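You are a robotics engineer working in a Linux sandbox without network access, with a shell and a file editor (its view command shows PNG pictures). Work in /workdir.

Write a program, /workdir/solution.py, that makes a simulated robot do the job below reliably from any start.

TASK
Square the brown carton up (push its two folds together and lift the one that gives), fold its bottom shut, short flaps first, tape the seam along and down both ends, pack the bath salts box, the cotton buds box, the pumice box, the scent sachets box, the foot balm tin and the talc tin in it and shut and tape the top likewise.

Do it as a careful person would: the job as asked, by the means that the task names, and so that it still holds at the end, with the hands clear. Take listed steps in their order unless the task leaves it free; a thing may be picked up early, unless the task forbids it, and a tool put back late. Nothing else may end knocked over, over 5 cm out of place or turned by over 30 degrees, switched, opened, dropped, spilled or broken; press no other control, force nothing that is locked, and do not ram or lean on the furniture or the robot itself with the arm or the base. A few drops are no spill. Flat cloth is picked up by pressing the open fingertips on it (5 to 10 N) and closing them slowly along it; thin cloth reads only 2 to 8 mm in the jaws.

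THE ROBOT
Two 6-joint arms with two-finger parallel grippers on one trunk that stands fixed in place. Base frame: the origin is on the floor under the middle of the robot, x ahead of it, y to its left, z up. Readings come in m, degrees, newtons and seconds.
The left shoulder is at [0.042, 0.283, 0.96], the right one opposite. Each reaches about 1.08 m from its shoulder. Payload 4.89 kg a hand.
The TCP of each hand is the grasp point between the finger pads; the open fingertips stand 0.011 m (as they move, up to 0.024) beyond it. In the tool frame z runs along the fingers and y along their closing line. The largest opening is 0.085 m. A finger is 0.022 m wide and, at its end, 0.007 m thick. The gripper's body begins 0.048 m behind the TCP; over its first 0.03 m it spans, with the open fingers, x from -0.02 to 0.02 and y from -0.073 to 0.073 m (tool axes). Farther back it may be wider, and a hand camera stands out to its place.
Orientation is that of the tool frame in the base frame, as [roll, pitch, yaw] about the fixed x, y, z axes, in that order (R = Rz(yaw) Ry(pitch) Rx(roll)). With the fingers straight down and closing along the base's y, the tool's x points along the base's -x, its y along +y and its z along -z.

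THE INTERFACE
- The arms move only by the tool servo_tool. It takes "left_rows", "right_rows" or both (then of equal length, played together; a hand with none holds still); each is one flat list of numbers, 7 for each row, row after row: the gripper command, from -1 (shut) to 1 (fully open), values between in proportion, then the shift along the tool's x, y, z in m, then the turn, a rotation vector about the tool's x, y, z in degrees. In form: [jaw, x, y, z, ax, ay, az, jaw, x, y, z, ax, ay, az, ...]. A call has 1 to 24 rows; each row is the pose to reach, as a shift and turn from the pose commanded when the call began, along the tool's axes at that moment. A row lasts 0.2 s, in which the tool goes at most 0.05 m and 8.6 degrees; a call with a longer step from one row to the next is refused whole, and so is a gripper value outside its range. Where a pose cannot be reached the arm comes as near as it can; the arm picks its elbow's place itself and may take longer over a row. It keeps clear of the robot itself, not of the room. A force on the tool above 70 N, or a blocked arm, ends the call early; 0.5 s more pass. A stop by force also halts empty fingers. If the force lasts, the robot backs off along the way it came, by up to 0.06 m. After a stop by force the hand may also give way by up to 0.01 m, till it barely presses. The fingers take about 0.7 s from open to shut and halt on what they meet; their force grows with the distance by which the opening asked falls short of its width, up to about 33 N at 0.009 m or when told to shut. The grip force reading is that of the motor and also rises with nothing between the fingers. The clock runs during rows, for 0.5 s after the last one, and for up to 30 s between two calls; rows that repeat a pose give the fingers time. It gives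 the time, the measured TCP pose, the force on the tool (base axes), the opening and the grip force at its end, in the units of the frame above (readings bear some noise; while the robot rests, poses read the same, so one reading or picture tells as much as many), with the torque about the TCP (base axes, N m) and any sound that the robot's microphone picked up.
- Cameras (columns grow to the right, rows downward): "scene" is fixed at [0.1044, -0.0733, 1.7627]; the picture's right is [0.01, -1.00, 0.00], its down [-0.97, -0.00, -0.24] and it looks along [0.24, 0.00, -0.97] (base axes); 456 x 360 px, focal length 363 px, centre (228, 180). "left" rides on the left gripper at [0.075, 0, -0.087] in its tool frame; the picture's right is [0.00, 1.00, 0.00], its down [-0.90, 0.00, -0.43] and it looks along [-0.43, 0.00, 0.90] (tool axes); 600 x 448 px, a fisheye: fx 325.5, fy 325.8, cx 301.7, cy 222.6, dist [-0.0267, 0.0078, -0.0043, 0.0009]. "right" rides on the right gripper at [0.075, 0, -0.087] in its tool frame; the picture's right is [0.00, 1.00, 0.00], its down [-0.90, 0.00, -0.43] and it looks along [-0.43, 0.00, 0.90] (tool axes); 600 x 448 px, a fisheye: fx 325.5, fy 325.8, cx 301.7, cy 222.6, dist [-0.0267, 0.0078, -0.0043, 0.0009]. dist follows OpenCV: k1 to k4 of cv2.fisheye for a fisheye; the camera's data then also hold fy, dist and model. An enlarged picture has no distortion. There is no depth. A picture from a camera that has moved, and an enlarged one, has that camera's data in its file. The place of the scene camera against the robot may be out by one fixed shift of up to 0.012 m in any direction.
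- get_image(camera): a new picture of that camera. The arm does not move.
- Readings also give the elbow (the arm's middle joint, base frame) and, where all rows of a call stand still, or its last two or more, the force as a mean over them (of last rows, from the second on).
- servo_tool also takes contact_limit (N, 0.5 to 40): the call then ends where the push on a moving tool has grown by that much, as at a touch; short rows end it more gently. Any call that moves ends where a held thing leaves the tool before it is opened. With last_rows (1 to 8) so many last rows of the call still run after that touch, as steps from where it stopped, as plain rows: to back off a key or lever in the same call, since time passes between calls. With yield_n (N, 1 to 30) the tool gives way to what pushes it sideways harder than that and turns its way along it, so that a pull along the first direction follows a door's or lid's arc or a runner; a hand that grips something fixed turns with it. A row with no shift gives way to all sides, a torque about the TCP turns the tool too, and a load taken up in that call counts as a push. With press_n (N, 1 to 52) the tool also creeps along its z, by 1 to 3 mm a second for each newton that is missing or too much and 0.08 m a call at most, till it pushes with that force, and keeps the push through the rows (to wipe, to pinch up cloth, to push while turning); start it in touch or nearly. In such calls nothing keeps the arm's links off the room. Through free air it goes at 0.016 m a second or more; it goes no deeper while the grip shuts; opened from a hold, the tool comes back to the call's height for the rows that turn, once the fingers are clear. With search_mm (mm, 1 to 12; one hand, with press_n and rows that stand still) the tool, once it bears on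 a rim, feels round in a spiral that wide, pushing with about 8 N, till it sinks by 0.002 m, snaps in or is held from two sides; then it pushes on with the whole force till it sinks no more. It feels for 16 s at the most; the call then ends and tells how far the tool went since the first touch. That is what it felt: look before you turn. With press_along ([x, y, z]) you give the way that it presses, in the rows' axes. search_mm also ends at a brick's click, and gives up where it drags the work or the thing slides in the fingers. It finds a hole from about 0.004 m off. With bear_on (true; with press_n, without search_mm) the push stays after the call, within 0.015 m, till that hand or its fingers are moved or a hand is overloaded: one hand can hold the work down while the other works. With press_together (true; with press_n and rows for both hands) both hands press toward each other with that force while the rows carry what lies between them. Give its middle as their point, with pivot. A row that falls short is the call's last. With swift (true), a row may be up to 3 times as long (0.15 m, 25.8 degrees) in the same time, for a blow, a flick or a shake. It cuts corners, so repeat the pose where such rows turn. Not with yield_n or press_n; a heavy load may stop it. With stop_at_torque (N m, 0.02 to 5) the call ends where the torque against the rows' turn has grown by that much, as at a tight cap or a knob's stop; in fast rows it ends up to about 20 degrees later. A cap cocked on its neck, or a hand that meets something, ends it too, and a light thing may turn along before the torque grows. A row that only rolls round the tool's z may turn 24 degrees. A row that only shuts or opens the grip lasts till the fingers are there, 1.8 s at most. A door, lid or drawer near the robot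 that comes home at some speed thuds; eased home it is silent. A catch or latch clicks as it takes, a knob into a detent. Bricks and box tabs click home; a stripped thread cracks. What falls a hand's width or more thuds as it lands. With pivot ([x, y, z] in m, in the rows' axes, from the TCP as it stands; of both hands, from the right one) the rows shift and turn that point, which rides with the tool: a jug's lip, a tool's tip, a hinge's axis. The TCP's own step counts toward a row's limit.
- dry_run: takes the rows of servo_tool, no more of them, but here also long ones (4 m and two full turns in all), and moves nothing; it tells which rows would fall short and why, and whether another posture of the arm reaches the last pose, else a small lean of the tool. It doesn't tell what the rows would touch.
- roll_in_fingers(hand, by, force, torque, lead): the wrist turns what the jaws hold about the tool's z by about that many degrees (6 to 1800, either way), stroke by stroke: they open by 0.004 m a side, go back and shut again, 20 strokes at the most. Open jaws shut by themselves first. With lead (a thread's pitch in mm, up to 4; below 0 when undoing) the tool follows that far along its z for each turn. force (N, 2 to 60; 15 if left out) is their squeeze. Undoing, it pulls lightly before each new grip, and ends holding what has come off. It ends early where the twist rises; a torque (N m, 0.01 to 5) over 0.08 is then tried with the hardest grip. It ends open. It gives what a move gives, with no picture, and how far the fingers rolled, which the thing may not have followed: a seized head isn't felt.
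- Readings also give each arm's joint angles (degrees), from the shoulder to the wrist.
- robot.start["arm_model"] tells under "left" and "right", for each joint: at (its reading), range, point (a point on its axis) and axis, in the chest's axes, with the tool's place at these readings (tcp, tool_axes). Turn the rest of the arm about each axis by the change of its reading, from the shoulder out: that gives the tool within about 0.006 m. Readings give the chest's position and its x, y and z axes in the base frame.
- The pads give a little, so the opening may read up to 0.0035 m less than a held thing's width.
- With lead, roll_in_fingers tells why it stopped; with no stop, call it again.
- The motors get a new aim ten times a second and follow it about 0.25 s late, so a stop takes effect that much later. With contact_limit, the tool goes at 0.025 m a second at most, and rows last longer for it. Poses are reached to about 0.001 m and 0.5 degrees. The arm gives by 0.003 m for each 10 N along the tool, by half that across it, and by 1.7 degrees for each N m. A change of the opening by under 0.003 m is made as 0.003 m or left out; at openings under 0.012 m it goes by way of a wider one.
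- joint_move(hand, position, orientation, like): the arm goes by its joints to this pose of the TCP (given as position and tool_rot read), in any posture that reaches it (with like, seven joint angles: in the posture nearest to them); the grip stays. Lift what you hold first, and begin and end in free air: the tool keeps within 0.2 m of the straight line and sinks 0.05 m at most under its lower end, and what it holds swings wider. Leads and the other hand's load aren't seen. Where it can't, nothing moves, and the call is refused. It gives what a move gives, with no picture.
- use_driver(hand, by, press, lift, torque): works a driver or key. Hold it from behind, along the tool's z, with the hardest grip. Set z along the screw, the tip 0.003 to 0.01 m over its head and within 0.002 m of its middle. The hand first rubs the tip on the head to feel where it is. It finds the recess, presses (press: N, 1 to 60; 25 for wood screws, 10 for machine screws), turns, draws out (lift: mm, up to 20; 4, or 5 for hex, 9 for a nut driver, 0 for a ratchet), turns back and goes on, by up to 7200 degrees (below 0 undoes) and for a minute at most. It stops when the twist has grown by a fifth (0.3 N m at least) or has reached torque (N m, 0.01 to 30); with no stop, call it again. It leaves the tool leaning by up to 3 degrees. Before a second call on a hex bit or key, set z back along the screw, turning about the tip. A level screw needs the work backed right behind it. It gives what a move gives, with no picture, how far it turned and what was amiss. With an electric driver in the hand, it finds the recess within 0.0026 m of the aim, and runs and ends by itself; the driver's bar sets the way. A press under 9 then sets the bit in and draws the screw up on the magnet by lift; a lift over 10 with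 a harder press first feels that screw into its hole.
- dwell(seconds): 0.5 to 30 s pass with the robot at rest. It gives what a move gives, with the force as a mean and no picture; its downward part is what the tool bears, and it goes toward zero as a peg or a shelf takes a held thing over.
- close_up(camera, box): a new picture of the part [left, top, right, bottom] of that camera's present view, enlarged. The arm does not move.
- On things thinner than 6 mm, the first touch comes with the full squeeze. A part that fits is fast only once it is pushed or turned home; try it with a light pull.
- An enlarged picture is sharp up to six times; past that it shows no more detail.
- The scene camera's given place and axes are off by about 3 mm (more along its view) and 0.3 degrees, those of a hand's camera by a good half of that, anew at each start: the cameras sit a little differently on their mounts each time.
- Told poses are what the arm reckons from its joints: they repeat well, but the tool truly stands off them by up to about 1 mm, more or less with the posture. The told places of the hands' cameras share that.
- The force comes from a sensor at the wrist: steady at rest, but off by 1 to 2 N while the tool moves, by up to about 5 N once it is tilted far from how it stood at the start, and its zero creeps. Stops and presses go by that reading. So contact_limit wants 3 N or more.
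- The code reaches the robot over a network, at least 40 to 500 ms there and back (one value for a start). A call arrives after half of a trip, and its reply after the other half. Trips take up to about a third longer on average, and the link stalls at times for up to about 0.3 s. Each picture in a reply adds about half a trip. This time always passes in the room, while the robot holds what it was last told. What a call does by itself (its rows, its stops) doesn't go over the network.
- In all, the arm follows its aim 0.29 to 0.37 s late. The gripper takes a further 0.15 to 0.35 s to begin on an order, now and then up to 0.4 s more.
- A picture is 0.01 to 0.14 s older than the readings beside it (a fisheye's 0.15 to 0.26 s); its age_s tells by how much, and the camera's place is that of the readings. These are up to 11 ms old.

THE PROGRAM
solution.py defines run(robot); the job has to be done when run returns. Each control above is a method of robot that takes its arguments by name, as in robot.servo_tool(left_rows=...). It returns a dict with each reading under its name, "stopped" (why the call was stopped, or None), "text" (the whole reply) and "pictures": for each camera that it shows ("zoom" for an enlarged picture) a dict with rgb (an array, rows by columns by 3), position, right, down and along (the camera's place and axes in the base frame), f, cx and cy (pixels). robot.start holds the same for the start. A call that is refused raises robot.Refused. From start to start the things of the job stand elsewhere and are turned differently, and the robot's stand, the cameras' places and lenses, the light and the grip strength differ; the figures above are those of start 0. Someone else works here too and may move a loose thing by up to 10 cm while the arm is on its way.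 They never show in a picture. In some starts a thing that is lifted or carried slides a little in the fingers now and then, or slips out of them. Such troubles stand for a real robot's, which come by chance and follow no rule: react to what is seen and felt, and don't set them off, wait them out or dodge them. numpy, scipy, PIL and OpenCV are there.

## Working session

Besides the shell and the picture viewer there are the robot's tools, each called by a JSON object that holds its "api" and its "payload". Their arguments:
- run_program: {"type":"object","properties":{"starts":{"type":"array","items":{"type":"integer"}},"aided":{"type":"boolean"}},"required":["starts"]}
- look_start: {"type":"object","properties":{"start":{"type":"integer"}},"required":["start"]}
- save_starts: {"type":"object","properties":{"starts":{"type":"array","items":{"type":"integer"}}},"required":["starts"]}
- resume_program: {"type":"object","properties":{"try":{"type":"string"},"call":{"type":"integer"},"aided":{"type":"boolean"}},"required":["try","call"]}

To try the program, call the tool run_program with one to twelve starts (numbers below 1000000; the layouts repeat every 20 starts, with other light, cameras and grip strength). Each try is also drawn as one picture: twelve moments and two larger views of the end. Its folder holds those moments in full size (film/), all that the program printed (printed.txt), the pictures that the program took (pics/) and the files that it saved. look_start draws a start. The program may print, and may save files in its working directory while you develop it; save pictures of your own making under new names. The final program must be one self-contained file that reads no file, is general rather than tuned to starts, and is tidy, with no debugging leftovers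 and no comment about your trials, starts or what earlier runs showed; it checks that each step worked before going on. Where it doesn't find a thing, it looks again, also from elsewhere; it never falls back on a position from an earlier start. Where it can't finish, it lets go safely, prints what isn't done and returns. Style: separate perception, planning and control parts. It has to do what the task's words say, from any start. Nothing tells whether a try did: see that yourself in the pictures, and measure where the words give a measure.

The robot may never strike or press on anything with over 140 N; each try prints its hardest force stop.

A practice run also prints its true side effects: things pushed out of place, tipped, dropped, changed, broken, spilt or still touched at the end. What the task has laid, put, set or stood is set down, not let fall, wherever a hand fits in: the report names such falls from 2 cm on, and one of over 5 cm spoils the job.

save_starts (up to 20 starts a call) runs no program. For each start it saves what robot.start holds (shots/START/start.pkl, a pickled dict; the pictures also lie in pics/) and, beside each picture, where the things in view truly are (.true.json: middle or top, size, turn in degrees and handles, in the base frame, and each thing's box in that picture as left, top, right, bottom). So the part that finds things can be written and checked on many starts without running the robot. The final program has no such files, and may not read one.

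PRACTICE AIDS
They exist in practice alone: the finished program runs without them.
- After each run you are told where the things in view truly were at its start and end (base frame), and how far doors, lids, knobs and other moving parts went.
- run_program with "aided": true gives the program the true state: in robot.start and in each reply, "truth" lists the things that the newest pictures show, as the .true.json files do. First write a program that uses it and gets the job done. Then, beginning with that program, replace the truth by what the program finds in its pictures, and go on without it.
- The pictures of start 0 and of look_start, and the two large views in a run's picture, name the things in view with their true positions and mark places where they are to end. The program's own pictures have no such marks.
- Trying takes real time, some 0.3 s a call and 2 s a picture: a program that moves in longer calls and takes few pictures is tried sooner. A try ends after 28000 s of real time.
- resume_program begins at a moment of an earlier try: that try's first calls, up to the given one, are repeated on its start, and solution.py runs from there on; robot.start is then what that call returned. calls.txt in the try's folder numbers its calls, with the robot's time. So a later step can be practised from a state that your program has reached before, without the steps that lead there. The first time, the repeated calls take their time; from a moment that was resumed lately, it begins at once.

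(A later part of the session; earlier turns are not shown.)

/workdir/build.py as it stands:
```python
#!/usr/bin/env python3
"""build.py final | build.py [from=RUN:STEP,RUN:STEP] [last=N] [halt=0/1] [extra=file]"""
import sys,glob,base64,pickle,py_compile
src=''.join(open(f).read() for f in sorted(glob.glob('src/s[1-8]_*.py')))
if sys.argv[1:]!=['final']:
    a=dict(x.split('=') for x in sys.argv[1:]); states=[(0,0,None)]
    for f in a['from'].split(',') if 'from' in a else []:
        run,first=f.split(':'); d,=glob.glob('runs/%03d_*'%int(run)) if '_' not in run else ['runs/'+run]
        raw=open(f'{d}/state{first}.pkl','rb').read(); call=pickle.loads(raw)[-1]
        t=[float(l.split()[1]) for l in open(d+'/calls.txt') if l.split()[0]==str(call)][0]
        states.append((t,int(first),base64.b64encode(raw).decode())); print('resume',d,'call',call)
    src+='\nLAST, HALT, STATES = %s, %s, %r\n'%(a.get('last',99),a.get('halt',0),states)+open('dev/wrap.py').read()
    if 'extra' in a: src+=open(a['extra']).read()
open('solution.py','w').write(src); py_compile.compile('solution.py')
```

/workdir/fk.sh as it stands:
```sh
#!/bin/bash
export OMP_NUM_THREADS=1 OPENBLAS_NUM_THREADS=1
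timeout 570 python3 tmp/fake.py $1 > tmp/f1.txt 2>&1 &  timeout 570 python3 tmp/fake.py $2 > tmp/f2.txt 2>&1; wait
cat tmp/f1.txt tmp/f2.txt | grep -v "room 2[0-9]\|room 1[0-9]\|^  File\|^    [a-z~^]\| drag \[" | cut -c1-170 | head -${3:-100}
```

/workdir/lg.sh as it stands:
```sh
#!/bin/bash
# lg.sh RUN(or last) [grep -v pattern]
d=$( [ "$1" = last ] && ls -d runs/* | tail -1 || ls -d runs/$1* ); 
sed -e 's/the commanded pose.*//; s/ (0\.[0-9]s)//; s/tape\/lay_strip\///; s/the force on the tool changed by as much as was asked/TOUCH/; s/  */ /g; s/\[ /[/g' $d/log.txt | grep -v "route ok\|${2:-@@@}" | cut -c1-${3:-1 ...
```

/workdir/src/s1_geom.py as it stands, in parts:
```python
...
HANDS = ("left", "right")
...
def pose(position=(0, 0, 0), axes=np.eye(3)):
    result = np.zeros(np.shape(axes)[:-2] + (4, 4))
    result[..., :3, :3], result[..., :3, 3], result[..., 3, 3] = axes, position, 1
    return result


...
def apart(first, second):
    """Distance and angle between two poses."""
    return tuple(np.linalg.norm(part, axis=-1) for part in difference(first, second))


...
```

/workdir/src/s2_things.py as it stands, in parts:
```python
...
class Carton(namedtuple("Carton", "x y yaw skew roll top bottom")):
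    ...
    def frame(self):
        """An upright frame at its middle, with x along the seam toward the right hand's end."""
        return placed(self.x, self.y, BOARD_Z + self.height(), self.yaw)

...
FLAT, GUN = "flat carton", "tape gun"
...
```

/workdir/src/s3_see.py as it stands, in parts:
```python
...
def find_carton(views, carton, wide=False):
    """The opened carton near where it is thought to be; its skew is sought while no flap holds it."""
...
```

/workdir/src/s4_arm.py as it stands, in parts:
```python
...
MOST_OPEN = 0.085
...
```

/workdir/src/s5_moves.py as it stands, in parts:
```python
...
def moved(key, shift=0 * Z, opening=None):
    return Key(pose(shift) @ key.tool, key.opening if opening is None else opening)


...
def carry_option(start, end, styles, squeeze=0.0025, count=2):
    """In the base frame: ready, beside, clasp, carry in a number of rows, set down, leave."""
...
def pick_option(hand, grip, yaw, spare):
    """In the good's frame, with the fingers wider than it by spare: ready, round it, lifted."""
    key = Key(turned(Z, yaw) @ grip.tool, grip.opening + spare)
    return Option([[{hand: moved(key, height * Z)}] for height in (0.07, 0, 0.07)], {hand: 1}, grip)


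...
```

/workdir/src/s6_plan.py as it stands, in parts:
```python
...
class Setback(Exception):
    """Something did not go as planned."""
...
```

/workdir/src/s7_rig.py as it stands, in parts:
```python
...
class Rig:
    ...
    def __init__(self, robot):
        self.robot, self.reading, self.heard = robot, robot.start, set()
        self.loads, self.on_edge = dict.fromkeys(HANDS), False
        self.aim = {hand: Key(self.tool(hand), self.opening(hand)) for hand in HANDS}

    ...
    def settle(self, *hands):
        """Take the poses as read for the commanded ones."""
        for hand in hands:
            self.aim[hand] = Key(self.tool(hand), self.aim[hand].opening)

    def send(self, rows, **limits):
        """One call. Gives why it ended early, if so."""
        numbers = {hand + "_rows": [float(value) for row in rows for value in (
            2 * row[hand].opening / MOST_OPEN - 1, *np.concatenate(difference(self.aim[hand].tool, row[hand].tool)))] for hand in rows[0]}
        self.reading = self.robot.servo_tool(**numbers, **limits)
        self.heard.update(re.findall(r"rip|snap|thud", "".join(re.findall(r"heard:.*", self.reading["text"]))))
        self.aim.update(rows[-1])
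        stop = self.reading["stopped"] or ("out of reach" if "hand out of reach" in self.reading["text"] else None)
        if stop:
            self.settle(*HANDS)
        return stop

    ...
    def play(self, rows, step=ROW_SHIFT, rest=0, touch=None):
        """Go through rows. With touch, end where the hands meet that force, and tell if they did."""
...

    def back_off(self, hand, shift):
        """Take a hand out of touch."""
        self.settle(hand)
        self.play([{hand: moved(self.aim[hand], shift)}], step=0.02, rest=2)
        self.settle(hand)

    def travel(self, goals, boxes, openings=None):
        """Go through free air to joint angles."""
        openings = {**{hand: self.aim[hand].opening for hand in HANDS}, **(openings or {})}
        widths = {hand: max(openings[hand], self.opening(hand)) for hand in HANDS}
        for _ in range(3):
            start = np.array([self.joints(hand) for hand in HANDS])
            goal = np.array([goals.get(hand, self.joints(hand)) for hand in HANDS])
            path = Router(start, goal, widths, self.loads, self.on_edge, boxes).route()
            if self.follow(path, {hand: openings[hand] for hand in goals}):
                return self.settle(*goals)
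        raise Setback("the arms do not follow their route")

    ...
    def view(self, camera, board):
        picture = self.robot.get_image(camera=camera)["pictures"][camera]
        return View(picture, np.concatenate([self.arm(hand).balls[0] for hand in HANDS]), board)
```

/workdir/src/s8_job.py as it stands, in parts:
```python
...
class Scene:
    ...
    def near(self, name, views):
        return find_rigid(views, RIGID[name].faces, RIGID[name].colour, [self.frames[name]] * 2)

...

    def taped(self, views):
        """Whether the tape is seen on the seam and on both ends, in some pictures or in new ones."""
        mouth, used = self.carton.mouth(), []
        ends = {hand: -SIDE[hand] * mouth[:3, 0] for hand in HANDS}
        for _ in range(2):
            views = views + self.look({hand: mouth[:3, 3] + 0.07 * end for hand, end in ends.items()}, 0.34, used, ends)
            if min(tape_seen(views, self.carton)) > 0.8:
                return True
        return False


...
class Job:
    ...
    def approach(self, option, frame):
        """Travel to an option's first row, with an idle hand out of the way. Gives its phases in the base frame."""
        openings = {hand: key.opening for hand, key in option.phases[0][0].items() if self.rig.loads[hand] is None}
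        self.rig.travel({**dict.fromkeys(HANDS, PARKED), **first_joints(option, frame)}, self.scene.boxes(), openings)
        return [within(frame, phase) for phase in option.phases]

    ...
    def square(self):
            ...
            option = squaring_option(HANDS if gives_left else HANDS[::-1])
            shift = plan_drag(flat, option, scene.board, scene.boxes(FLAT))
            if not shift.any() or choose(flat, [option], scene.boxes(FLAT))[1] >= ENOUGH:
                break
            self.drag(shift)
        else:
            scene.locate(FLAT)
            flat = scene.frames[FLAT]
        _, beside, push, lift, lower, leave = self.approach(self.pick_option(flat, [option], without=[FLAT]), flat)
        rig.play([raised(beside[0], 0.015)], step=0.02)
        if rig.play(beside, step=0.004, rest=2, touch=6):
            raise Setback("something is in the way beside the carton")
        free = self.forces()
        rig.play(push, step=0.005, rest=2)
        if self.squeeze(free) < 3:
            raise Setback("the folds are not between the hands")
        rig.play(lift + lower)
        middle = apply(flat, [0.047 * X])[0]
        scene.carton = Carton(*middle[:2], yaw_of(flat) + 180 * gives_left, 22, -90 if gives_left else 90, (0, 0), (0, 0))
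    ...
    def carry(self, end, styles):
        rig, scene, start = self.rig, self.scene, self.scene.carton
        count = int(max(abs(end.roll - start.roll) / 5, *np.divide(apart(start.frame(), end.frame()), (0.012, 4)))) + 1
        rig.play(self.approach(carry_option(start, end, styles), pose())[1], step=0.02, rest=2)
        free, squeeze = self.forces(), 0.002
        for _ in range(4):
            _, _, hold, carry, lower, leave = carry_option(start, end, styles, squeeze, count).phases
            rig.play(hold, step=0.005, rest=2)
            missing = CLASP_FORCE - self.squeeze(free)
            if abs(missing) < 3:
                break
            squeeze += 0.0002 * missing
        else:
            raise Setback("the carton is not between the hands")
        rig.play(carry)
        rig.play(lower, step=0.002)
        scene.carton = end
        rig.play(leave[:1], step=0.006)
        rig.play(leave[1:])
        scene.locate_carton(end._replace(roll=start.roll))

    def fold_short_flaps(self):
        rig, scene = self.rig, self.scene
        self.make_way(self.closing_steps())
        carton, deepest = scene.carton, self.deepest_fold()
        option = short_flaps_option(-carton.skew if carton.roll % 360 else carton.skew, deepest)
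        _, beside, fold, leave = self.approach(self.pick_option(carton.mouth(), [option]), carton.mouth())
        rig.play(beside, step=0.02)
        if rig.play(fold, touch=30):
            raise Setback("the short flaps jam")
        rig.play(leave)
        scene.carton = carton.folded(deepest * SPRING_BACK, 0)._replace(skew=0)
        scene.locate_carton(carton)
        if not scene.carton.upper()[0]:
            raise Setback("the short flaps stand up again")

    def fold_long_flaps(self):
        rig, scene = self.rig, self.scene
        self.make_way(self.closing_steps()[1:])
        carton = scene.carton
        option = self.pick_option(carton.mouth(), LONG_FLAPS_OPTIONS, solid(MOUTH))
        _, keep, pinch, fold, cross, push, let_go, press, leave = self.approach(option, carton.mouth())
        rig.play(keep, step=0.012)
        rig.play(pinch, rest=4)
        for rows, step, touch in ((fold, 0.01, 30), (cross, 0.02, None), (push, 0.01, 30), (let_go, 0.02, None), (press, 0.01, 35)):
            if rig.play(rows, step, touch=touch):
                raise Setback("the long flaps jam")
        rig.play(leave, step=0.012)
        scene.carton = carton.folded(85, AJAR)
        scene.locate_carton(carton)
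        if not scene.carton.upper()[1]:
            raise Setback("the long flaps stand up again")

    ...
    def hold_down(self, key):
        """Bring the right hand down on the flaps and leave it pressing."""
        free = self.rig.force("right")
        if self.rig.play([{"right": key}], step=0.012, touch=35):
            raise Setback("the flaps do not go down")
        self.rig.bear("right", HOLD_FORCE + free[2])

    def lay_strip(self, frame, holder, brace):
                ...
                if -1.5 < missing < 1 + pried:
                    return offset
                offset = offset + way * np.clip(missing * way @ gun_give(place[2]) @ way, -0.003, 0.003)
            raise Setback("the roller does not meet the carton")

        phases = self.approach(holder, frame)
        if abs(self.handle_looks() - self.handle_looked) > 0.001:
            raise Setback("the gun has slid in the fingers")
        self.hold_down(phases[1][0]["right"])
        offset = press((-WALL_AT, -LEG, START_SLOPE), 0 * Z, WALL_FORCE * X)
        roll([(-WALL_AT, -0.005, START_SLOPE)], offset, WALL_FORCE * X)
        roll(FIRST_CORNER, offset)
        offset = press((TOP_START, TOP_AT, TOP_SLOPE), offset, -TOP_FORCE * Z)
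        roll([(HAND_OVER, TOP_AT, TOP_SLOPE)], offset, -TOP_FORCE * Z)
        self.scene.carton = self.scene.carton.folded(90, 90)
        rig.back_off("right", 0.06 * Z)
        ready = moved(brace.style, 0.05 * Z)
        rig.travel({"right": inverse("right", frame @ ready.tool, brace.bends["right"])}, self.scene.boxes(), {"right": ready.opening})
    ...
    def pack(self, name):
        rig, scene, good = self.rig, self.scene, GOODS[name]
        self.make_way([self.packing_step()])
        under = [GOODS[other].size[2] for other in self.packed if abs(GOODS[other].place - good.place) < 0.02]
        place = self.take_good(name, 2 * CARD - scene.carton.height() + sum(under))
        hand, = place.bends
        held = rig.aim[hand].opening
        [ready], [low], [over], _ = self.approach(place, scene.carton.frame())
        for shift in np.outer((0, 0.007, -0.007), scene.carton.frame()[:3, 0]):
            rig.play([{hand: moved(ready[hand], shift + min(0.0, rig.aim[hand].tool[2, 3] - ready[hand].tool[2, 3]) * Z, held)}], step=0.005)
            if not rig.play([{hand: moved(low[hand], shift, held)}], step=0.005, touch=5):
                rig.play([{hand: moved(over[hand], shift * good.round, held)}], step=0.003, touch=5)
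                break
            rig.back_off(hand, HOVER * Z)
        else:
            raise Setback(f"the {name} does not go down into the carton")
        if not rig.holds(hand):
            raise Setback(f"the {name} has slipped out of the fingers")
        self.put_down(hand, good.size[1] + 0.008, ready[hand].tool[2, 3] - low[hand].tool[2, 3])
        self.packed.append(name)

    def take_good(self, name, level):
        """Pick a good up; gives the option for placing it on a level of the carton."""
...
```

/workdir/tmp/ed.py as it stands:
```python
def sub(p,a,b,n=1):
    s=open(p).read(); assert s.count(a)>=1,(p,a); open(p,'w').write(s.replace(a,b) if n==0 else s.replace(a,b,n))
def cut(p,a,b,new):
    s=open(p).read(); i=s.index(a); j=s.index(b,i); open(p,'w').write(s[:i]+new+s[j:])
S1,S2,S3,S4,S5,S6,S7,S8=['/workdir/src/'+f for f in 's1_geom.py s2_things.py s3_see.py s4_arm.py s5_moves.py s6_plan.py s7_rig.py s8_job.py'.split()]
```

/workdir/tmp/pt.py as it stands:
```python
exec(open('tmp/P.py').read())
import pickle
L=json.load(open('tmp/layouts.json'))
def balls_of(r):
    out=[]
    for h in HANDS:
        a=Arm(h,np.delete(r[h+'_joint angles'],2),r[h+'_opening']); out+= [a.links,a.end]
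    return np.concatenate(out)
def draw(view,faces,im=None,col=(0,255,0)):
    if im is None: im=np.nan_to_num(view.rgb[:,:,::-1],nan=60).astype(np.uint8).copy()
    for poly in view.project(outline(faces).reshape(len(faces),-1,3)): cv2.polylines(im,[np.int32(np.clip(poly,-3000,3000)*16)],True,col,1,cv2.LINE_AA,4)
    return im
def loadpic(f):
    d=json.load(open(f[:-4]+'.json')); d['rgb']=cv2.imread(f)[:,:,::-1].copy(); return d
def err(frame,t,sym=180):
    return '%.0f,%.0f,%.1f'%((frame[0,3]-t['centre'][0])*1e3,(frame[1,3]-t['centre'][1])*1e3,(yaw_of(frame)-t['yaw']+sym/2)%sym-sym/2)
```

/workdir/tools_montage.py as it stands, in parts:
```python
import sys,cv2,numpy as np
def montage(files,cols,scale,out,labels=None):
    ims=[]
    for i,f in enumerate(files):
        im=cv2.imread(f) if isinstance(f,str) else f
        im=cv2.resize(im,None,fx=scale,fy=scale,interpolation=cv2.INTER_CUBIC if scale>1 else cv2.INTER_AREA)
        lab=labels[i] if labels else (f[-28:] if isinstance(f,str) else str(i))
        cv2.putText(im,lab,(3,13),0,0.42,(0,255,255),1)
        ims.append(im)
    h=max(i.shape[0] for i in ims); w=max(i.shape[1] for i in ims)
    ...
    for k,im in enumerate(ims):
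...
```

```bash
cd /workdir && cat tmp/fake.py; cat tmp/why.py; cat tmp/vw.py
```

```text
"""Kinematics-only dry run of the job's planning with perfect perception."""
exec(open('tmp/pt.py').read())
import sys,traceback
BF=json.load(open('tmp/bf.json'))
def layout(k):
    T=L[str(k)]; B=np.array(BF[str(k)]['board']); fr={FLAT:np.array(BF[str(k)]['flat'])}
    if k in (6,10): B=placed(0.672,0.099,BOARD_Z,-45)
    fr[GUN]=placed(*T['red tape gun']['centre'],T['red tape gun']['yaw']) if 'red tape gun' in T else B@placed(0.002,0.327,0.029,-2)
    for n in GOODS: fr[n]=placed(*T[n]['centre'][:2],BOARD_Z,T[n]['yaw'])
    return B,fr
class Fake:
    class Refused(Exception): pass
    def __init__(s,k):
        s.start=pickle.load(open(f'shots/{k}/start.pkl','rb')); s.t=0; s.calls=0
        s.q={h:np.delete(s.start[h+'_joint angles'],2) for h in HANDS}; s.T={h:pose(s.start[h+'_position'],Rotation.from_euler('xyz',s.start[h+'_tool_rot'],degrees=True).as_matrix()) for h in HANDS}; s.o=dict.fromkeys(HANDS,0.085); s.worst=1
    def servo_tool(s,**kw):
        rows={h:np.reshape(kw[h+'_rows'],(-1,7)) for h in HANDS if h+'_rows' in kw}; s.calls+=1
        for h,R in rows.items():
            assert len(R)<=24; T0=s.T[h]
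            for r in R:
                T=T0@pose(r[1:4],Rotation.from_rotvec(r[4:],degrees=True).as_matrix()); d,a=apart(s.T[h],T); assert d<0.05 and a<8.6,(d,a); assert -1<=r[0]<=1
                c=[inverse(h,T,b) for b in(1,-1)]; q=min(c,key=lambda q:np.nan_to_num(np.abs(q-s.q[h]).max(),nan=999))
                if not np.abs(q-s.q[h]).max()<40: print('   JUMP',h,s.q[h],q)
                if np.isfinite(q).all(): s.q[h]=q
                s.T[h]=T; s.o[h]=(r[0]+1)*0.0425
        s.t+=0.2*len(R)+0.8
        r=dict(stopped=None,text='')
        for h in HANDS:
            r.update({h+'_position':s.T[h][:3,3],h+'_tool_rot':Rotation.from_matrix(s.T[h][:3,:3]).as_euler('xyz',degrees=True),h+'_joint angles':np.insert(s.q[h],2,0),h+'_opening':max(s.o[h],HANDLE_WIDTH if h=='left' else 0),h+'_ft_force':[0,0,0]})
        return r
def dry(k,verbose=True):
    B,fr=layout(k); fake=Fake(k); job=Job(fake); sc=job.scene; rig=job.rig; T0=time.time()
    def say(*a):
        if verbose: print('  %5.0f %4.0f'%(fake.t,time.time()-T0),*a,flush=True)
    rig.view=lambda *a:None
    def survey():
        rig.play([{hand: moved(key, max(0.0, 1.12 - key.tool[2, 3]) * Z) for hand, key in rig.aim.items()}]); rig.travel(dict.fromkeys(HANDS,PARKED),sc.boxes()); sc.board=B; sc.frames[FLAT]=fr[FLAT]
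        ends,used={hand: apply(B,[0.27*SIDE[hand]*Y])[0] for hand in HANDS},[]; sc.look(ends,0.42,used); sc.look(ends,0.42,used); sc.frames.update(fr)
    sc.survey=survey
    sc.locate=lambda n:sc.look(dict.fromkeys(HANDS if n==FLAT else ['left' if n==GUN else 'right'],sc.frames[n][:3,3]),0.4,[])
    sc.confirm=lambda *a:True
    sc.locate_carton=lambda *a:sc.look(dict.fromkeys(HANDS,sc.carton.frame()[:3,3]),0.42,[])
    job.squeeze=lambda f:15; job.handle_looks=lambda:0.02; rig.holds=lambda h:True; Scene_taped=sc.taped; sc.taped=lambda v:Scene_taped([]); globals()['tape_seen']=lambda *a:[1]
    play=rig.play
    def fplay(rows,step=ROW_SHIFT,rest=0,touch=None):
        play(rows,step,rest,touch); return touch==4
    rig.play=fplay
    rig.force=lambda h,c=[0]:np.zeros(3)
    def lay(frame,holder,brace):
        job.hold_down(job.approach(holder,frame)[1][0]['right']); ih=job.gun_grip; G=lambda P:rig.play(within(frame,[rolling(ih,*p) for p in P]),0.01)
        G([(-WALL_AT,-LEG,START_SLOPE)]+FIRST_CORNER+[(HAND_OVER,TOP_AT,TOP_SLOPE)]); sc.carton=sc.carton.folded(90,90); rig.back_off('right',0.06*Z); ready=moved(brace.style,0.05*Z)
        rig.travel({"right": inverse("right", frame @ ready.tool, brace.bends["right"])}, sc.boxes(), {"right": ready.opening}); job.hold_down(Key(frame@brace.style.tool,0.021)); G(SECOND_CORNER+TEARING); rig.back_off('right',0.05*Z)
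    job.lay_strip=lay
    carry=job.carry
    def fcarry(end,style):
        f=np.linalg.inv(B)@end.frame(); say('carry roll',end.roll,'to %.0f %.0f %.0f'%(f[0,3]*1e3,f[1,3]*1e3,yaw_of(f)),np.int32(list(style.values())).tolist(),'room %.0f'%(1e3*clearance([pose()],[carry_option(sc.carton,end,style)],sc.boxes(CARTON))[0,0])); carry(end,style)
    job.carry=fcarry
    drag=job.drag
    def fdrag(s): say('drag',s); drag(s)
    job.drag=fdrag
    po=job.pick_option
    def fpo(frame,options,own=None,without=()):
        o,r=choose(frame,options,sc.boxes(CARTON,*without),own); say(sys._getframe(1).f_code.co_name,'room %.0f'%(r*1e3),options.index(o) if len(options)==1 else [i for i,x in enumerate(options) if x is o],o.bends); return po(frame,options,own,without)
    job.pick_option=fpo
    global plan_packing
    pp=plan_packing
    def fpp(name,*a):
        r=pp(name,*a); say('pack',name,list(r[0].bends),'room %.0f'%(r[2]*1e3),'lean %.0f'%np.degrees(np.arcsin(-r[0].style.tool[0,2]))); return r
    plan_packing=fpp
    gc=job.get_clear
    def fgc(): say('SETBACK',traceback.format_exc().splitlines()[-1],[f.name for f in traceback.extract_tb(sys.exc_info()[2])][1:]); gc()
    job.get_clear=fgc
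    job.run(); plan_packing=pp
    print(k,'sim %.0f s, %d calls, cpu %.0f s; gun lean %.0f'%(fake.t,fake.calls,time.time()-T0,np.degrees(np.arccos(abs(job.gun_grip[2,2])))),flush=True)
if __name__=='__main__':
    for k in sys.argv[1:]: print('start',k); dry(int(k))
exec(open('tmp/fake.py').read().split("if __name__")[0])
def why(frame,option,boxes,own=None):
    K=samples(option); res=[]; n=len(next(iter(K.values()))); prev={}
    for r in range(n):
        A={}
        for h in K:
            q=inverse(h,frame@K[h][r].tool,option.bends[h]); a=A[h]=Arm(h,q[None],K[h][r].opening,option.load if h=='left' else None); t=h[0]
            if not np.isfinite(q).all(): res.append((-0.18,r,t+':reach')); continue
            s=np.minimum(q-JOINT_LOW,JOINT_HIGH-q); res.append((s.min()*0.002,r,t+':j%d=%.0f'%(s.argmin()+1,q[s.argmin()]))); res.append((0.002*(abs(q[4])-LEAST_SWING),r,t+':swing'))
            if h in prev: res.append((0.002*(140-np.abs(q-prev[h]).max()),r,t+':leap'))
            prev[h]=q
            res+=[(ball_gap(a.end,a.links[:,:35])[0]+LINK_MARGIN,r,t+':hand-arm'),(ball_gap(a.links[:,35:],a.links[:,:13])[0],r,t+':wrist-arm'),(box_gap(a.balls[:,17:],TRUNK)[0],r,t+':trunk'),(level_room(a.body)[0],r,t+':level')]
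            for i,b in enumerate(boxes): res.append((box_gap(a.balls[:,17:],[b])[0],r,t+':box%d'%i))
            if own: res.append((box_gap(a.links[:,17:],[Box(frame@own.frame,own.half)])[0],r,t+':own'))
        if len(A)>1: res.append((A['left'].gap(A['right'])[0],r,'mutual'))
    res.sort(); out={}
    for v,r,t in res:
        if v<0.02 and t[:4] not in out and len(out)<3: out[t[:4]]='%s@%d %.0f'%(t,r,v*1e3)
    return ', '.join(out.values()) or 'ok'
def boxes_of(B,fr,*wo): return behind(B)+[rigid_box(n,f) for n,f in fr.items() if n not in wo]
exec(open('tmp/pt.py').read())
import sys,glob; sys.path.insert(0,'.')
from tools_montage import montage
def load(f):
    d=pickle.load(open(f,'rb')); d['view']=View(d['picture'],d['balls'],d['board']); d['T']={t['name']:t for t in d['truth'] or []}; d['file']=f; return d
def plain(d): return d['picture']['rgb'][:,:,::-1].copy()
if __name__=='__main__':
    ims=[]
    for f in sys.argv[3:]:
        d=load(f); im=(plain(d)*np.where(np.isnan(d['view'].rgb),0.6,1)+np.isnan(d['view'].rgb)*[40,0,0]).astype(np.uint8)
        if d['carton']: draw(d['view'],Carton(*d['carton']).faces(),im)
        for n,fr in d['frames'].items(): draw(d['view'],apply(fr,RIGID[n].faces),im)
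        cv2.putText(im,f[-8:-4]+' '+d['who'][-30:],(5,15),0,0.5,(0,255,255),1); ims.append(cv2.resize(im,(600,448)))
    montage(ims,int(sys.argv[1]),float(sys.argv[2]),'tmp/m.png')
```

```bash
cd /workdir && cp -r src tmp/src_v1 && python3 - <<'E'
exec(open('tmp/ed.py').read())
sub(S7,'self.robot, self.reading, self.heard = robot, robot.start, set()','self.robot, self.reading = robot, robot.start')
sub(S7,'''        self.heard.update(re.findall(r"rip|snap|thud", "".join(re.findall(r"heard:.*", self.reading["text"]))))\n''','')
cut(S7,'    def back_off(','    def travel(','''    def back_off(self, hand, shift):
        """Take a hand out of touch; empty fingers open a little as they go."""
        self.settle(hand)
        opening = min(self.aim[hand].opening + 0.005 * (self.loads[hand] is None), MOST_OPEN)
        self.play([{hand: moved(self.aim[hand], opening=opening)}] * 2 + [{hand: moved(self.aim[hand], shift, opening)}], step=0.02, rest=2)
        self.settle(hand)

''')
sub(S8,'''    def taped(self, views):''','''    def confirm_carton(self):
        """Check from where the hands hover that the carton still stands there."""
        found = find_carton([self.rig.view(camera, self.board) for camera in ("scene", *HANDS)], self.carton)
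        if found.support < 0.15 or apart(self.carton.frame(), found.thing.frame())[0] > 0.012:
            raise Setback("the carton has moved")

    def taped(self, views):''')
sub(S8,'''        _, beside, push, lift, lower, leave = self.approach(self.pick_option(flat, [option], without=[FLAT]), flat)
''','''        _, beside, push, lift, lower, leave = self.approach(self.pick_option(flat, [option], without=[FLAT]), flat)
        scene.near(FLAT, [rig.view(hand, scene.board) for hand in HANDS])
''')
sub(S8,'''        rig.play(self.approach(carry_option(start, end, styles), pose())[1], step=0.02, rest=2)
''','''        beside = self.approach(carry_option(start, end, styles), pose())[1]
        scene.confirm_carton()
        rig.play(beside, step=0.02, rest=2)
''')
sub(S8,'''        rig.play(beside, step=0.02)
        if rig.play(fold''','''        scene.confirm_carton()
        rig.play(beside, step=0.02)
        if rig.play(fold''')
sub(S8,'''        rig.play(keep, step=0.012)
''','''        scene.confirm_carton()
        rig.play(keep, step=0.012)
''')
sub(S8,'''        self.hold_down(phases[1][0]["right"])
''','''        self.scene.confirm_carton()
        self.hold_down(phases[1][0]["right"])
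''')
sub(S8,'''        for shift in np.outer((0, 0.007, -0.007)''','''        scene.confirm_carton()
        for shift in np.outer((0, 0.007, -0.007)''')
sub(S8,'''        self.packed.append(name)
''','''        self.packed.append(name)
        rig.view(hand, scene.board)
''')
sub('tmp/fake.py','sc.confirm=lambda *a:True','sc.confirm=lambda *a:True; sc.confirm_carton=sc.near=lambda *a:None')
E
./build.py && ./fk.sh "2" "16" 30
```

```text
start 2
2 sim 753 s, 246 calls, cpu 37 s; gun lean 0
start 16
16 sim 777 s, 258 calls, cpu 45 s; gun lean 0
```

{"api": "run_program", "payload": {"starts": [2,16], "aided": true}}

```text
start 2: the program ran to its end; ended at 394 s after 176 calls; force stops 1, the hardest at 73 N; side effects: none; picture: runs/041_start2/film.png
truly, at the start (base frame, m): bath salts box middle [0.484, -0.267, 0.766], turned -39.0 degrees; brown carton inside top [0.679, 0.183, 0.826], turned -135.0 degrees; cotton buds box middle [0.564, -0.158, 0.764], turned -135.0 degrees; pumice box middle [0.414, -0.166, 0.762], turned -135.0 degrees; scent sachets box middle [0.49, -0.09, 0.763], turned -135.0 degrees; foot balm tin middle [0.328, -0.047, 0.763], turned 80.0 degrees; talc tin middle [0.381, 0.025, 0.767], turned 13.0 degrees; carton leaflet middle [0.769, -0.246, 0.873], turned -142.0 degrees; brown carton front bottom flap middle [0.648, 0.215, 0.75], turned to 0.0 degrees (shut 90.0, open 0.0); brown carton left bottom flap middle [0.675, 0.237, 0.756], turned to 0.0 degrees (shut 90.0, open 0.0); brown carton back bottom flap middle [0.542, 0.109, 0.759], turned to 0.0 degrees (shut 90.0, open 0.0); brown carton right bottom flap middle [0.52, 0.081, 0.752], turned to -0.0 degrees (shut 90.0, open 0.0); brown carton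 left wall middle [0.736, 0.177, 0.756], turned to 2.0 degrees (shut 90.0, open 0.0); brown carton back wall middle [0.605, 0.046, 0.759], turned to 178.0 degrees (shut 90.0, open 0.0); packing board middle [0.672, 0.099, 0.744], turned -135.0 degrees; brown carton right wall middle [0.58, 0.021, 0.752], turned to 2.0 degrees (shut 90.0, open 0.0)
truly, at the end (base frame, m): brown carton middle [0.344, 0.582, 0.155], turned -96.0 degrees; bath salts box middle [0.484, -0.267, 0.766], turned -39.0 degrees; cotton buds box middle [0.564, -0.158, 0.764], turned -135.0 degrees; pumice box middle [0.414, -0.166, 0.762], turned -135.0 degrees; scent sachets box middle [0.49, -0.09, 0.763], turned -135.0 degrees; foot balm tin middle [0.328, -0.047, 0.763], turned 80.0 degrees; talc tin middle [0.381, 0.025, 0.767], turned 13.0 degrees
truly, parts that move: brown carton front bottom flap turns from 90 (shut) to 0 (open) degrees: 0 at the start, 0 to 90.3 on the way, 89.9 at the end; brown carton left bottom flap turns from 90 (shut) to 0 (open) degrees: 0 at the start, 0 to 134.5 on the way, 89.7 at the end; brown carton back bottom flap turns from 90 (shut) to 0 (open) degrees: 0 at the start, 0 to 90.3 on the way, 89.8 at the end; brown carton right bottom flap turns from 90 (shut) to 0 (open) degrees: -0 at the start, -0 to 146 on the way, 89.7 at the end; brown carton left wall turns from 90 (shut) to 0 (open) degrees: 2 at the start, 2 to 127.1 on the way, 89.2 at the end; brown carton back wall turns from 90 (shut) to 0 (open) degrees: 178 at the start, 52.9 to 178 on the way, 90.8 at the end; brown carton right wall turns from 90 (shut) to 0 (open) degrees: 2 at the start, 2 to 127.1 on the way, 89.2 at the end; brown carton right top flap turns from 90 (shut) to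 0 (open) degrees: -0 at the start, -0 to -0 on the way, 0 at the end
While getting clear: out of reach
Stopped: the carton is not to be seen as it should be. Not done: tape the bottom; turn the carton upright; pack the bath salts box; pack the cotton buds box; pack the pumice box; pack the scent sachets box; pack the foot balm tin; pack the talc tin; fold the top's short flaps; fold its long flaps; tape the top.

start 16: the program ran to its end; ended at 1200 s after 521 calls; force stops 0; side effects: none; picture: runs/041_start16/film.png
truly, at the start (base frame, m): bath salts box middle [0.66, -0.175, 0.766], turned -90.0 degrees; brown carton inside top [0.5, 0.26, 0.826], turned -90.0 degrees; cotton buds box middle [0.685, -0.077, 0.764], turned -73.0 degrees; pumice box middle [0.56, -0.175, 0.762], turned -90.0 degrees; scent sachets box middle [0.588, -0.065, 0.763], turned -7.0 degrees; foot balm tin middle [0.459, -0.216, 0.763], turned -90.0 degrees; talc tin middle [0.506, -0.083, 0.767], turned -66.0 degrees; red tape gun middle [0.557, 0.522, 0.777], turned -2.0 degrees; brown carton left wall middle [0.545, 0.295, 0.756], turned to 2.0 degrees (shut 90.0, open 0.0); brown carton left top flap middle [0.63, 0.295, 0.756], turned to 0.0 degrees (shut 90.0, open 0.0); brown carton left bottom flap middle [0.46, 0.295, 0.756], turned to 0.0 degrees (shut 90.0, open 0.0); brown carton front top flap middle [0.634, 0.26, 0.75], turned to 0.0 degrees (shut 90.0, open 0.0); brown carton front bottom flap middle [0.456, 0.26, 0.75], turned to 0.0 degrees (shut 90.0, open 0.0); packing board middle [0.555, 0.195, 0.744], turned -90.0 degrees; brown carton right wall middle [0.545, 0.075, 0.752], turned to 2.0 degrees (shut 90.0, open 0.0); brown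 carton right bottom flap middle [0.46, 0.075, 0.752], turned to -0.0 degrees (shut 90.0, open 0.0)
truly, at the end (base frame, m): brown carton middle [0.59, 0.078, 0.8], turned -122.0 degrees; bath salts box middle [0.558, 0.176, 0.773], turned 58.0 degrees; pumice box middle [0.558, 0.176, 0.805], turned 59.0 degrees; talc tin middle [0.522, 0.115, 0.801], turned -56.0 degrees; brown carton back top flap middle [0.477, 0.141, 0.88], turned to 40.0 degrees (shut 90.0, open 0.0); brown carton left top flap middle [0.563, 0.177, 0.848], turned to 88.5 degrees (shut 90.0, open 0.0); brown carton left wall middle [0.582, 0.211, 0.8], turned to 87.6 degrees (shut 90.0, open 0.0); brown carton front top flap middle [0.568, 0.091, 0.88], turned to 41.9 degrees (shut 90.0, open 0.0); red tape gun middle [0.564, 0.52, 0.777], turned -4.0 degrees
truly, parts that move: brown carton left wall turns from 90 (shut) to 0 (open) degrees: 2 at the start, 2 to 126.9 on the way, 87.6 at the end; brown carton left top flap turns from 90 (shut) to 0 (open) degrees: 0 at the start, 0 to 108.1 on the way, 88.5 at the end; brown carton left bottom flap turns from 90 (shut) to 0 (open) degrees: 0 at the start, 0 to 139.3 on the way, 89.7 at the end; brown carton front top flap turns from 90 (shut) to 0 (open) degrees: 0 at the start, -0.3 to 80.9 on the way, 41.9 at the end; brown carton front bottom flap turns from 90 (shut) to 0 (open) degrees: 0 at the start, 0 to 90.3 on the way, 90 at the end; brown carton right wall turns from 90 (shut) to 0 (open) degrees: 2 at the start, 2 to 126.9 on the way, 87.6 at the end; brown carton right bottom flap turns from 90 (shut) to 0 (open) degrees: -0 at the start, -0 to 140.5 on the way, 89.7 at the end; brown carton back top flap turns from 90 (shut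) to 0 (open) degrees: 0 at the start, 0 to 82.3 on the way, 40 at the end
Stopped: the gun has slid in the fingers. Not done: tape the top.
```

```bash
cd /workdir && ./lg.sh 041_start2 "@@@" 200 | sed -n '/STEP 5/,$p' | head -90
```

```text
91 206 === STEP 5
97 222 near sup 0.77 tape gun [902.3 327.2] -47.4 err [-1.7 -1.8] -0.4
97 222 search sup 0.77 tape gun [902.3 327.2] -47.4 err [-1.7 -1.8] -0.4
99 225 near sup 0.82 tape gun [900.3 328.8] -47.3 err [-3.7 -0.2] -0.3
100 226 tape/take_gun l z807 e0.6 F[-0.1 -0.2 -0.3] T[0.3 -0.2 0.1] o55.1 g0
101 228 tape/take_gun l z777 e0.8 F[-0.4 -0.5 0. ] T[0.7 -0.6 0.1] o55.1 g0
102 231 tape/take_gun/grip l z777 e0.6 F[0.7 0. 0. ] T[0.3 2.7 0.4] o22.1 g29
103 231 handle_width 20.2
104 235 tape/take_gun l z831 e0.4 F[-0.3 1.2 -4. ] T[0.9 2.4 1.1] o22.1 g29
105 236 tape/take_gun l z900 e0.3 F[-0.2 2.7 -3.4] T[0.4 2.5 1.7] o22.1 g29
108 245 handle_width 20.2
111 245 find_carton sup 0.63 merit 1.42 [591.3 132. ] yaw -133.4 skew 0.0 roll -180 [0 0] [85 51] moved [9. 6.9] | c[583. 126. 874.] dir 134.5 kBf=43 ktf=2 kw=91 fBf=41 ftf=0 lBf=88 rBf=88 rw=89
112 250 hold_down r z947 e5.7 F[-1.5 -1.5 10.7] T[-0.6 0.6 0.2] o83.7 g6
114 256 press/roll l z983 e1.1 F[1.2 2.7 -5.6] T[-1.9 -0.4 -3.2] o22.1 g29
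115 257 press/roll l z987 e3.0 F[-2.3 -1.3 -5.6] T[-6.9 3.5 -4.5] o22.1 g29
116 259 roll l z1037 e2.3 F[-2.9 -0.5 -6.1] T[-6.7 4.5 -3.2] o22.1 g29
117 263 roll l z1096 e7.2 F[-10.3 -7.8 8.3] T[-8.7 6.7 -4. ] o22.9 g28
118 264 press/roll l z1097 e5.3 F[-8.5 -6. 4.5] T[-9.1 6.1 -4. ] o23.1 g29
119 266 press/roll l z1092 e8.8 F[-9.6 -6.5 11.6] T[-3.7 2.5 -3. ] o22.9 g28
120 268 MSG stopped in row 5 (left hand): the force on the tool passed its limit at 73 N (the readings are from after the stop); 
120 268 roll l z1108 e0.0 F[-1.6 3.1 -4.6] T[-1.5 -3.2 -3.5] o22.1 g23
120 268 SETBACK <run_path>.Setback: stopped in row 5 (left hand): the force on the tool passed its limit at 73 N (the readings are from after the stop); 
121 269 get_clear/get_clear l z1109 e1.2 F[0.8 2.8 -4.8] T[0.1 -0.3 -2.9] o22.1 g29 r z937 e0.5 F[-0.8 -0.3 6.1] T[-0.4 0.8 0. ] o82.4 g2
122 270 MSG stopped in row 3 (right hand): the held thing left the tool; 
123 273 get_clear/get_clear l z1108 e0.4 F[1.1 2.6 -5.2] T[-0.6 -0.7 -3.1] o22.1 g29 r z1037 e0.2 F[0.2 0.6 -0.9] T[-1. 0.3 -0.1] o79.6 g0
124 278 MSG heard: snap
126 282 get_clear/get_clear/put_gun_back l z834 e0.9 F[0.2 1.7 -2.9] T[1.4 2.7 1. ] o22.1 g28
127 286 get_clear/get_clear/put_gun_back l z781 e0.9 F[0.5 0.2 -1.7] T[-2.4 0.4 0.5] o22.1 g30
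128 288 MSG stopped in row 6 (left hand): TOUCH; 
128 288 get_clear/get_clear/put_gun_back/put_down l z776 e0.0 F[0.1 -1.1 -2.1] T[0.8 -0.2 -0.5] o22.1 g29
129 290 et_clear/get_clear/put_gun_back/put_down/grip l z776 e0.5 F[-0.5 -0.4 0. ] T[0.6 -0.8 0. ] o55.6 g0
130 292 get_clear/get_clear/put_gun_back/put_down l z846 e1.2 F[-0.3 -0.3 -0.9] T[0.4 -0.2 -0.2] o55.6 g0
133 296 find_carton sup 0.65 merit 2.49 [585.6 127.5] yaw -134.3 skew 0.0 roll -180 [0 0] [85 51] moved [3.3 2.5] | c[587. 128.5 874. ] dir 45.9 c[586.5 128. 874. ] dir 135.3 kBf=90 kw=91 fBf=90 lBf=9
137 303 near sup 0.86 tape gun [904.1 323.5] -48.0 err [-0.9 -1.5] -1.0
137 303 search sup 0.87 tape gun [904.1 323.5] -48.0 err [-0.9 -1.5] -1.0
140 311 near sup 0.83 tape gun [901.1 325.1] -47.7 err [-3.9 0.1] -0.7
141 312 tape/take_gun l z807 e0.3 F[-0.1 -0.5 0. ] T[0.8 -0.1 0. ] o55.1 g0
142 314 tape/take_gun l z777 e0.5 F[-0.1 -0.2 0. ] T[0.1 -0.1 0.2] o55.1 g0
143 316 tape/take_gun/grip l z777 e0.2 F[0.1 0.1 2.7] T[-0.3 3.2 0.5] o22.1 g29
144 316 handle_width 20.3
145 321 tape/take_gun l z830 e0.5 F[0.6 1.9 -3.5] T[1.1 2.9 0.5] o22.1 g29
146 322 tape/take_gun l z900 e1.2 F[0.1 2. -3.5] T[0.8 2.7 0.9] o22.1 g29
149 331 handle_width 20.1
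152 331 find_carton sup 0.58 merit 1.28 [596.2 135. ] yaw -133.3 skew 0.0 roll -180 [0 0] [85 51] moved [10.6 7.5] | c[587. 128.5 874. ] dir 45.9 c[586.5 128. 874. ] dir 135.3 kBf=90 ktf=2 kw=91 fBf=9
152 331 SETBACK <run_path>.Setback: the carton has moved ['tape', 'lay_strip', 'confirm_carton']
153 334 get_clear/get_clear l z981 e0.7 F[1. 2.8 -5.2] T[-1.1 -0.1 -3.3] o22.1 g28 r z1011 e0.1 F[0.4 -0.1 -0.3] T[0.2 0.5 0.2] o80.3 g0
154 336 get_clear/get_clear l z1081 e1.1 F[0.5 2.7 -5.4] T[-1.5 -0.3 -2.6] o22.1 g29 r z1011 e0.0 F[0.4 0. -0.5] T[-0.1 0.5 0.1] o80.3 g0
155 340 MSG left hand out of reach, approached as far as the arm can: row 15 (row 15: the arm can't take that pose from this posture; short by 0.01 m and 1.0 degrees)
156 344 MSG heard: thud, thud
158 344 find_carton sup 0.08 merit -1.65 [568.2 171.9] yaw -110.2 skew 0.0 roll -180 [0 0] [85 51] moved [-17.4 44.4] | 
162 355 find_carton sup 0.32 merit -0.10 [655. 88.2] yaw -121.4 skew 0.0 roll -180 [0 0] [85 51] moved [69.4 -39.3] | 
166 366 find_carton sup 0.15 merit -1.01 [539.7 -39.8] yaw -130.8 skew 0.0 roll -180 [0 0] [85 51] moved [-46. -167.3] | 
166 366 SETBACK <run_path>.Setback: the carton is not to be seen as it should be ['locate_carton']
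167 369 get_clear/get_clear l z1183 e0.0 F[0. 1.3 -0.7] T[-1.9 -0.2 -0.3] o85.0 g0 r z1204 e0.1 F[0.5 1.2 0.8] T[-1.7 0.9 -0.6] o85.0 g0
168 370 get_clear/get_clear l z1183 e0.0 F[0.3 1.4 -0.3] T[-1.7 0.4 -0.6] o85.0 g0 r z1204 e0.1 F[0.3 1.3 0.8] T[-1.9 0.7 -0.7] o85.0 g0
171 379 get_clear/get_clear/put_gun_back l z834 e0.5 F[-0.4 2.1 1.3] T[1. -0.8 1.8] o0.0 g15
172 383 get_clear/get_clear/put_gun_back l z781 e0.7 F[-0.4 0.4 0. ] T[-0.5 -0.4 -0.1] o0.0 g15
173 385 MSG stopped in row 8 (left hand): TOUCH; 
173 385 get_clear/get_clear/put_gun_back/put_down l z771 e0.0 F[0.1 -0.1 1. ] T[0.1 0.1 -0.1] o0.0 g16
174 388 et_clear/get_clear/put_gun_back/put_down/grip l z771 e0.1 F[0.1 0.5 0.2] T[-0.8 0.2 -0.1] o55.6 g0
175 389 get_clear/get_clear/put_gun_back/put_down l z841 e0.5 F[0.7 -0.8 -0.1] T[1.2 1.1 -0.2] o55.6 g0
175 389 === STEP 6
```

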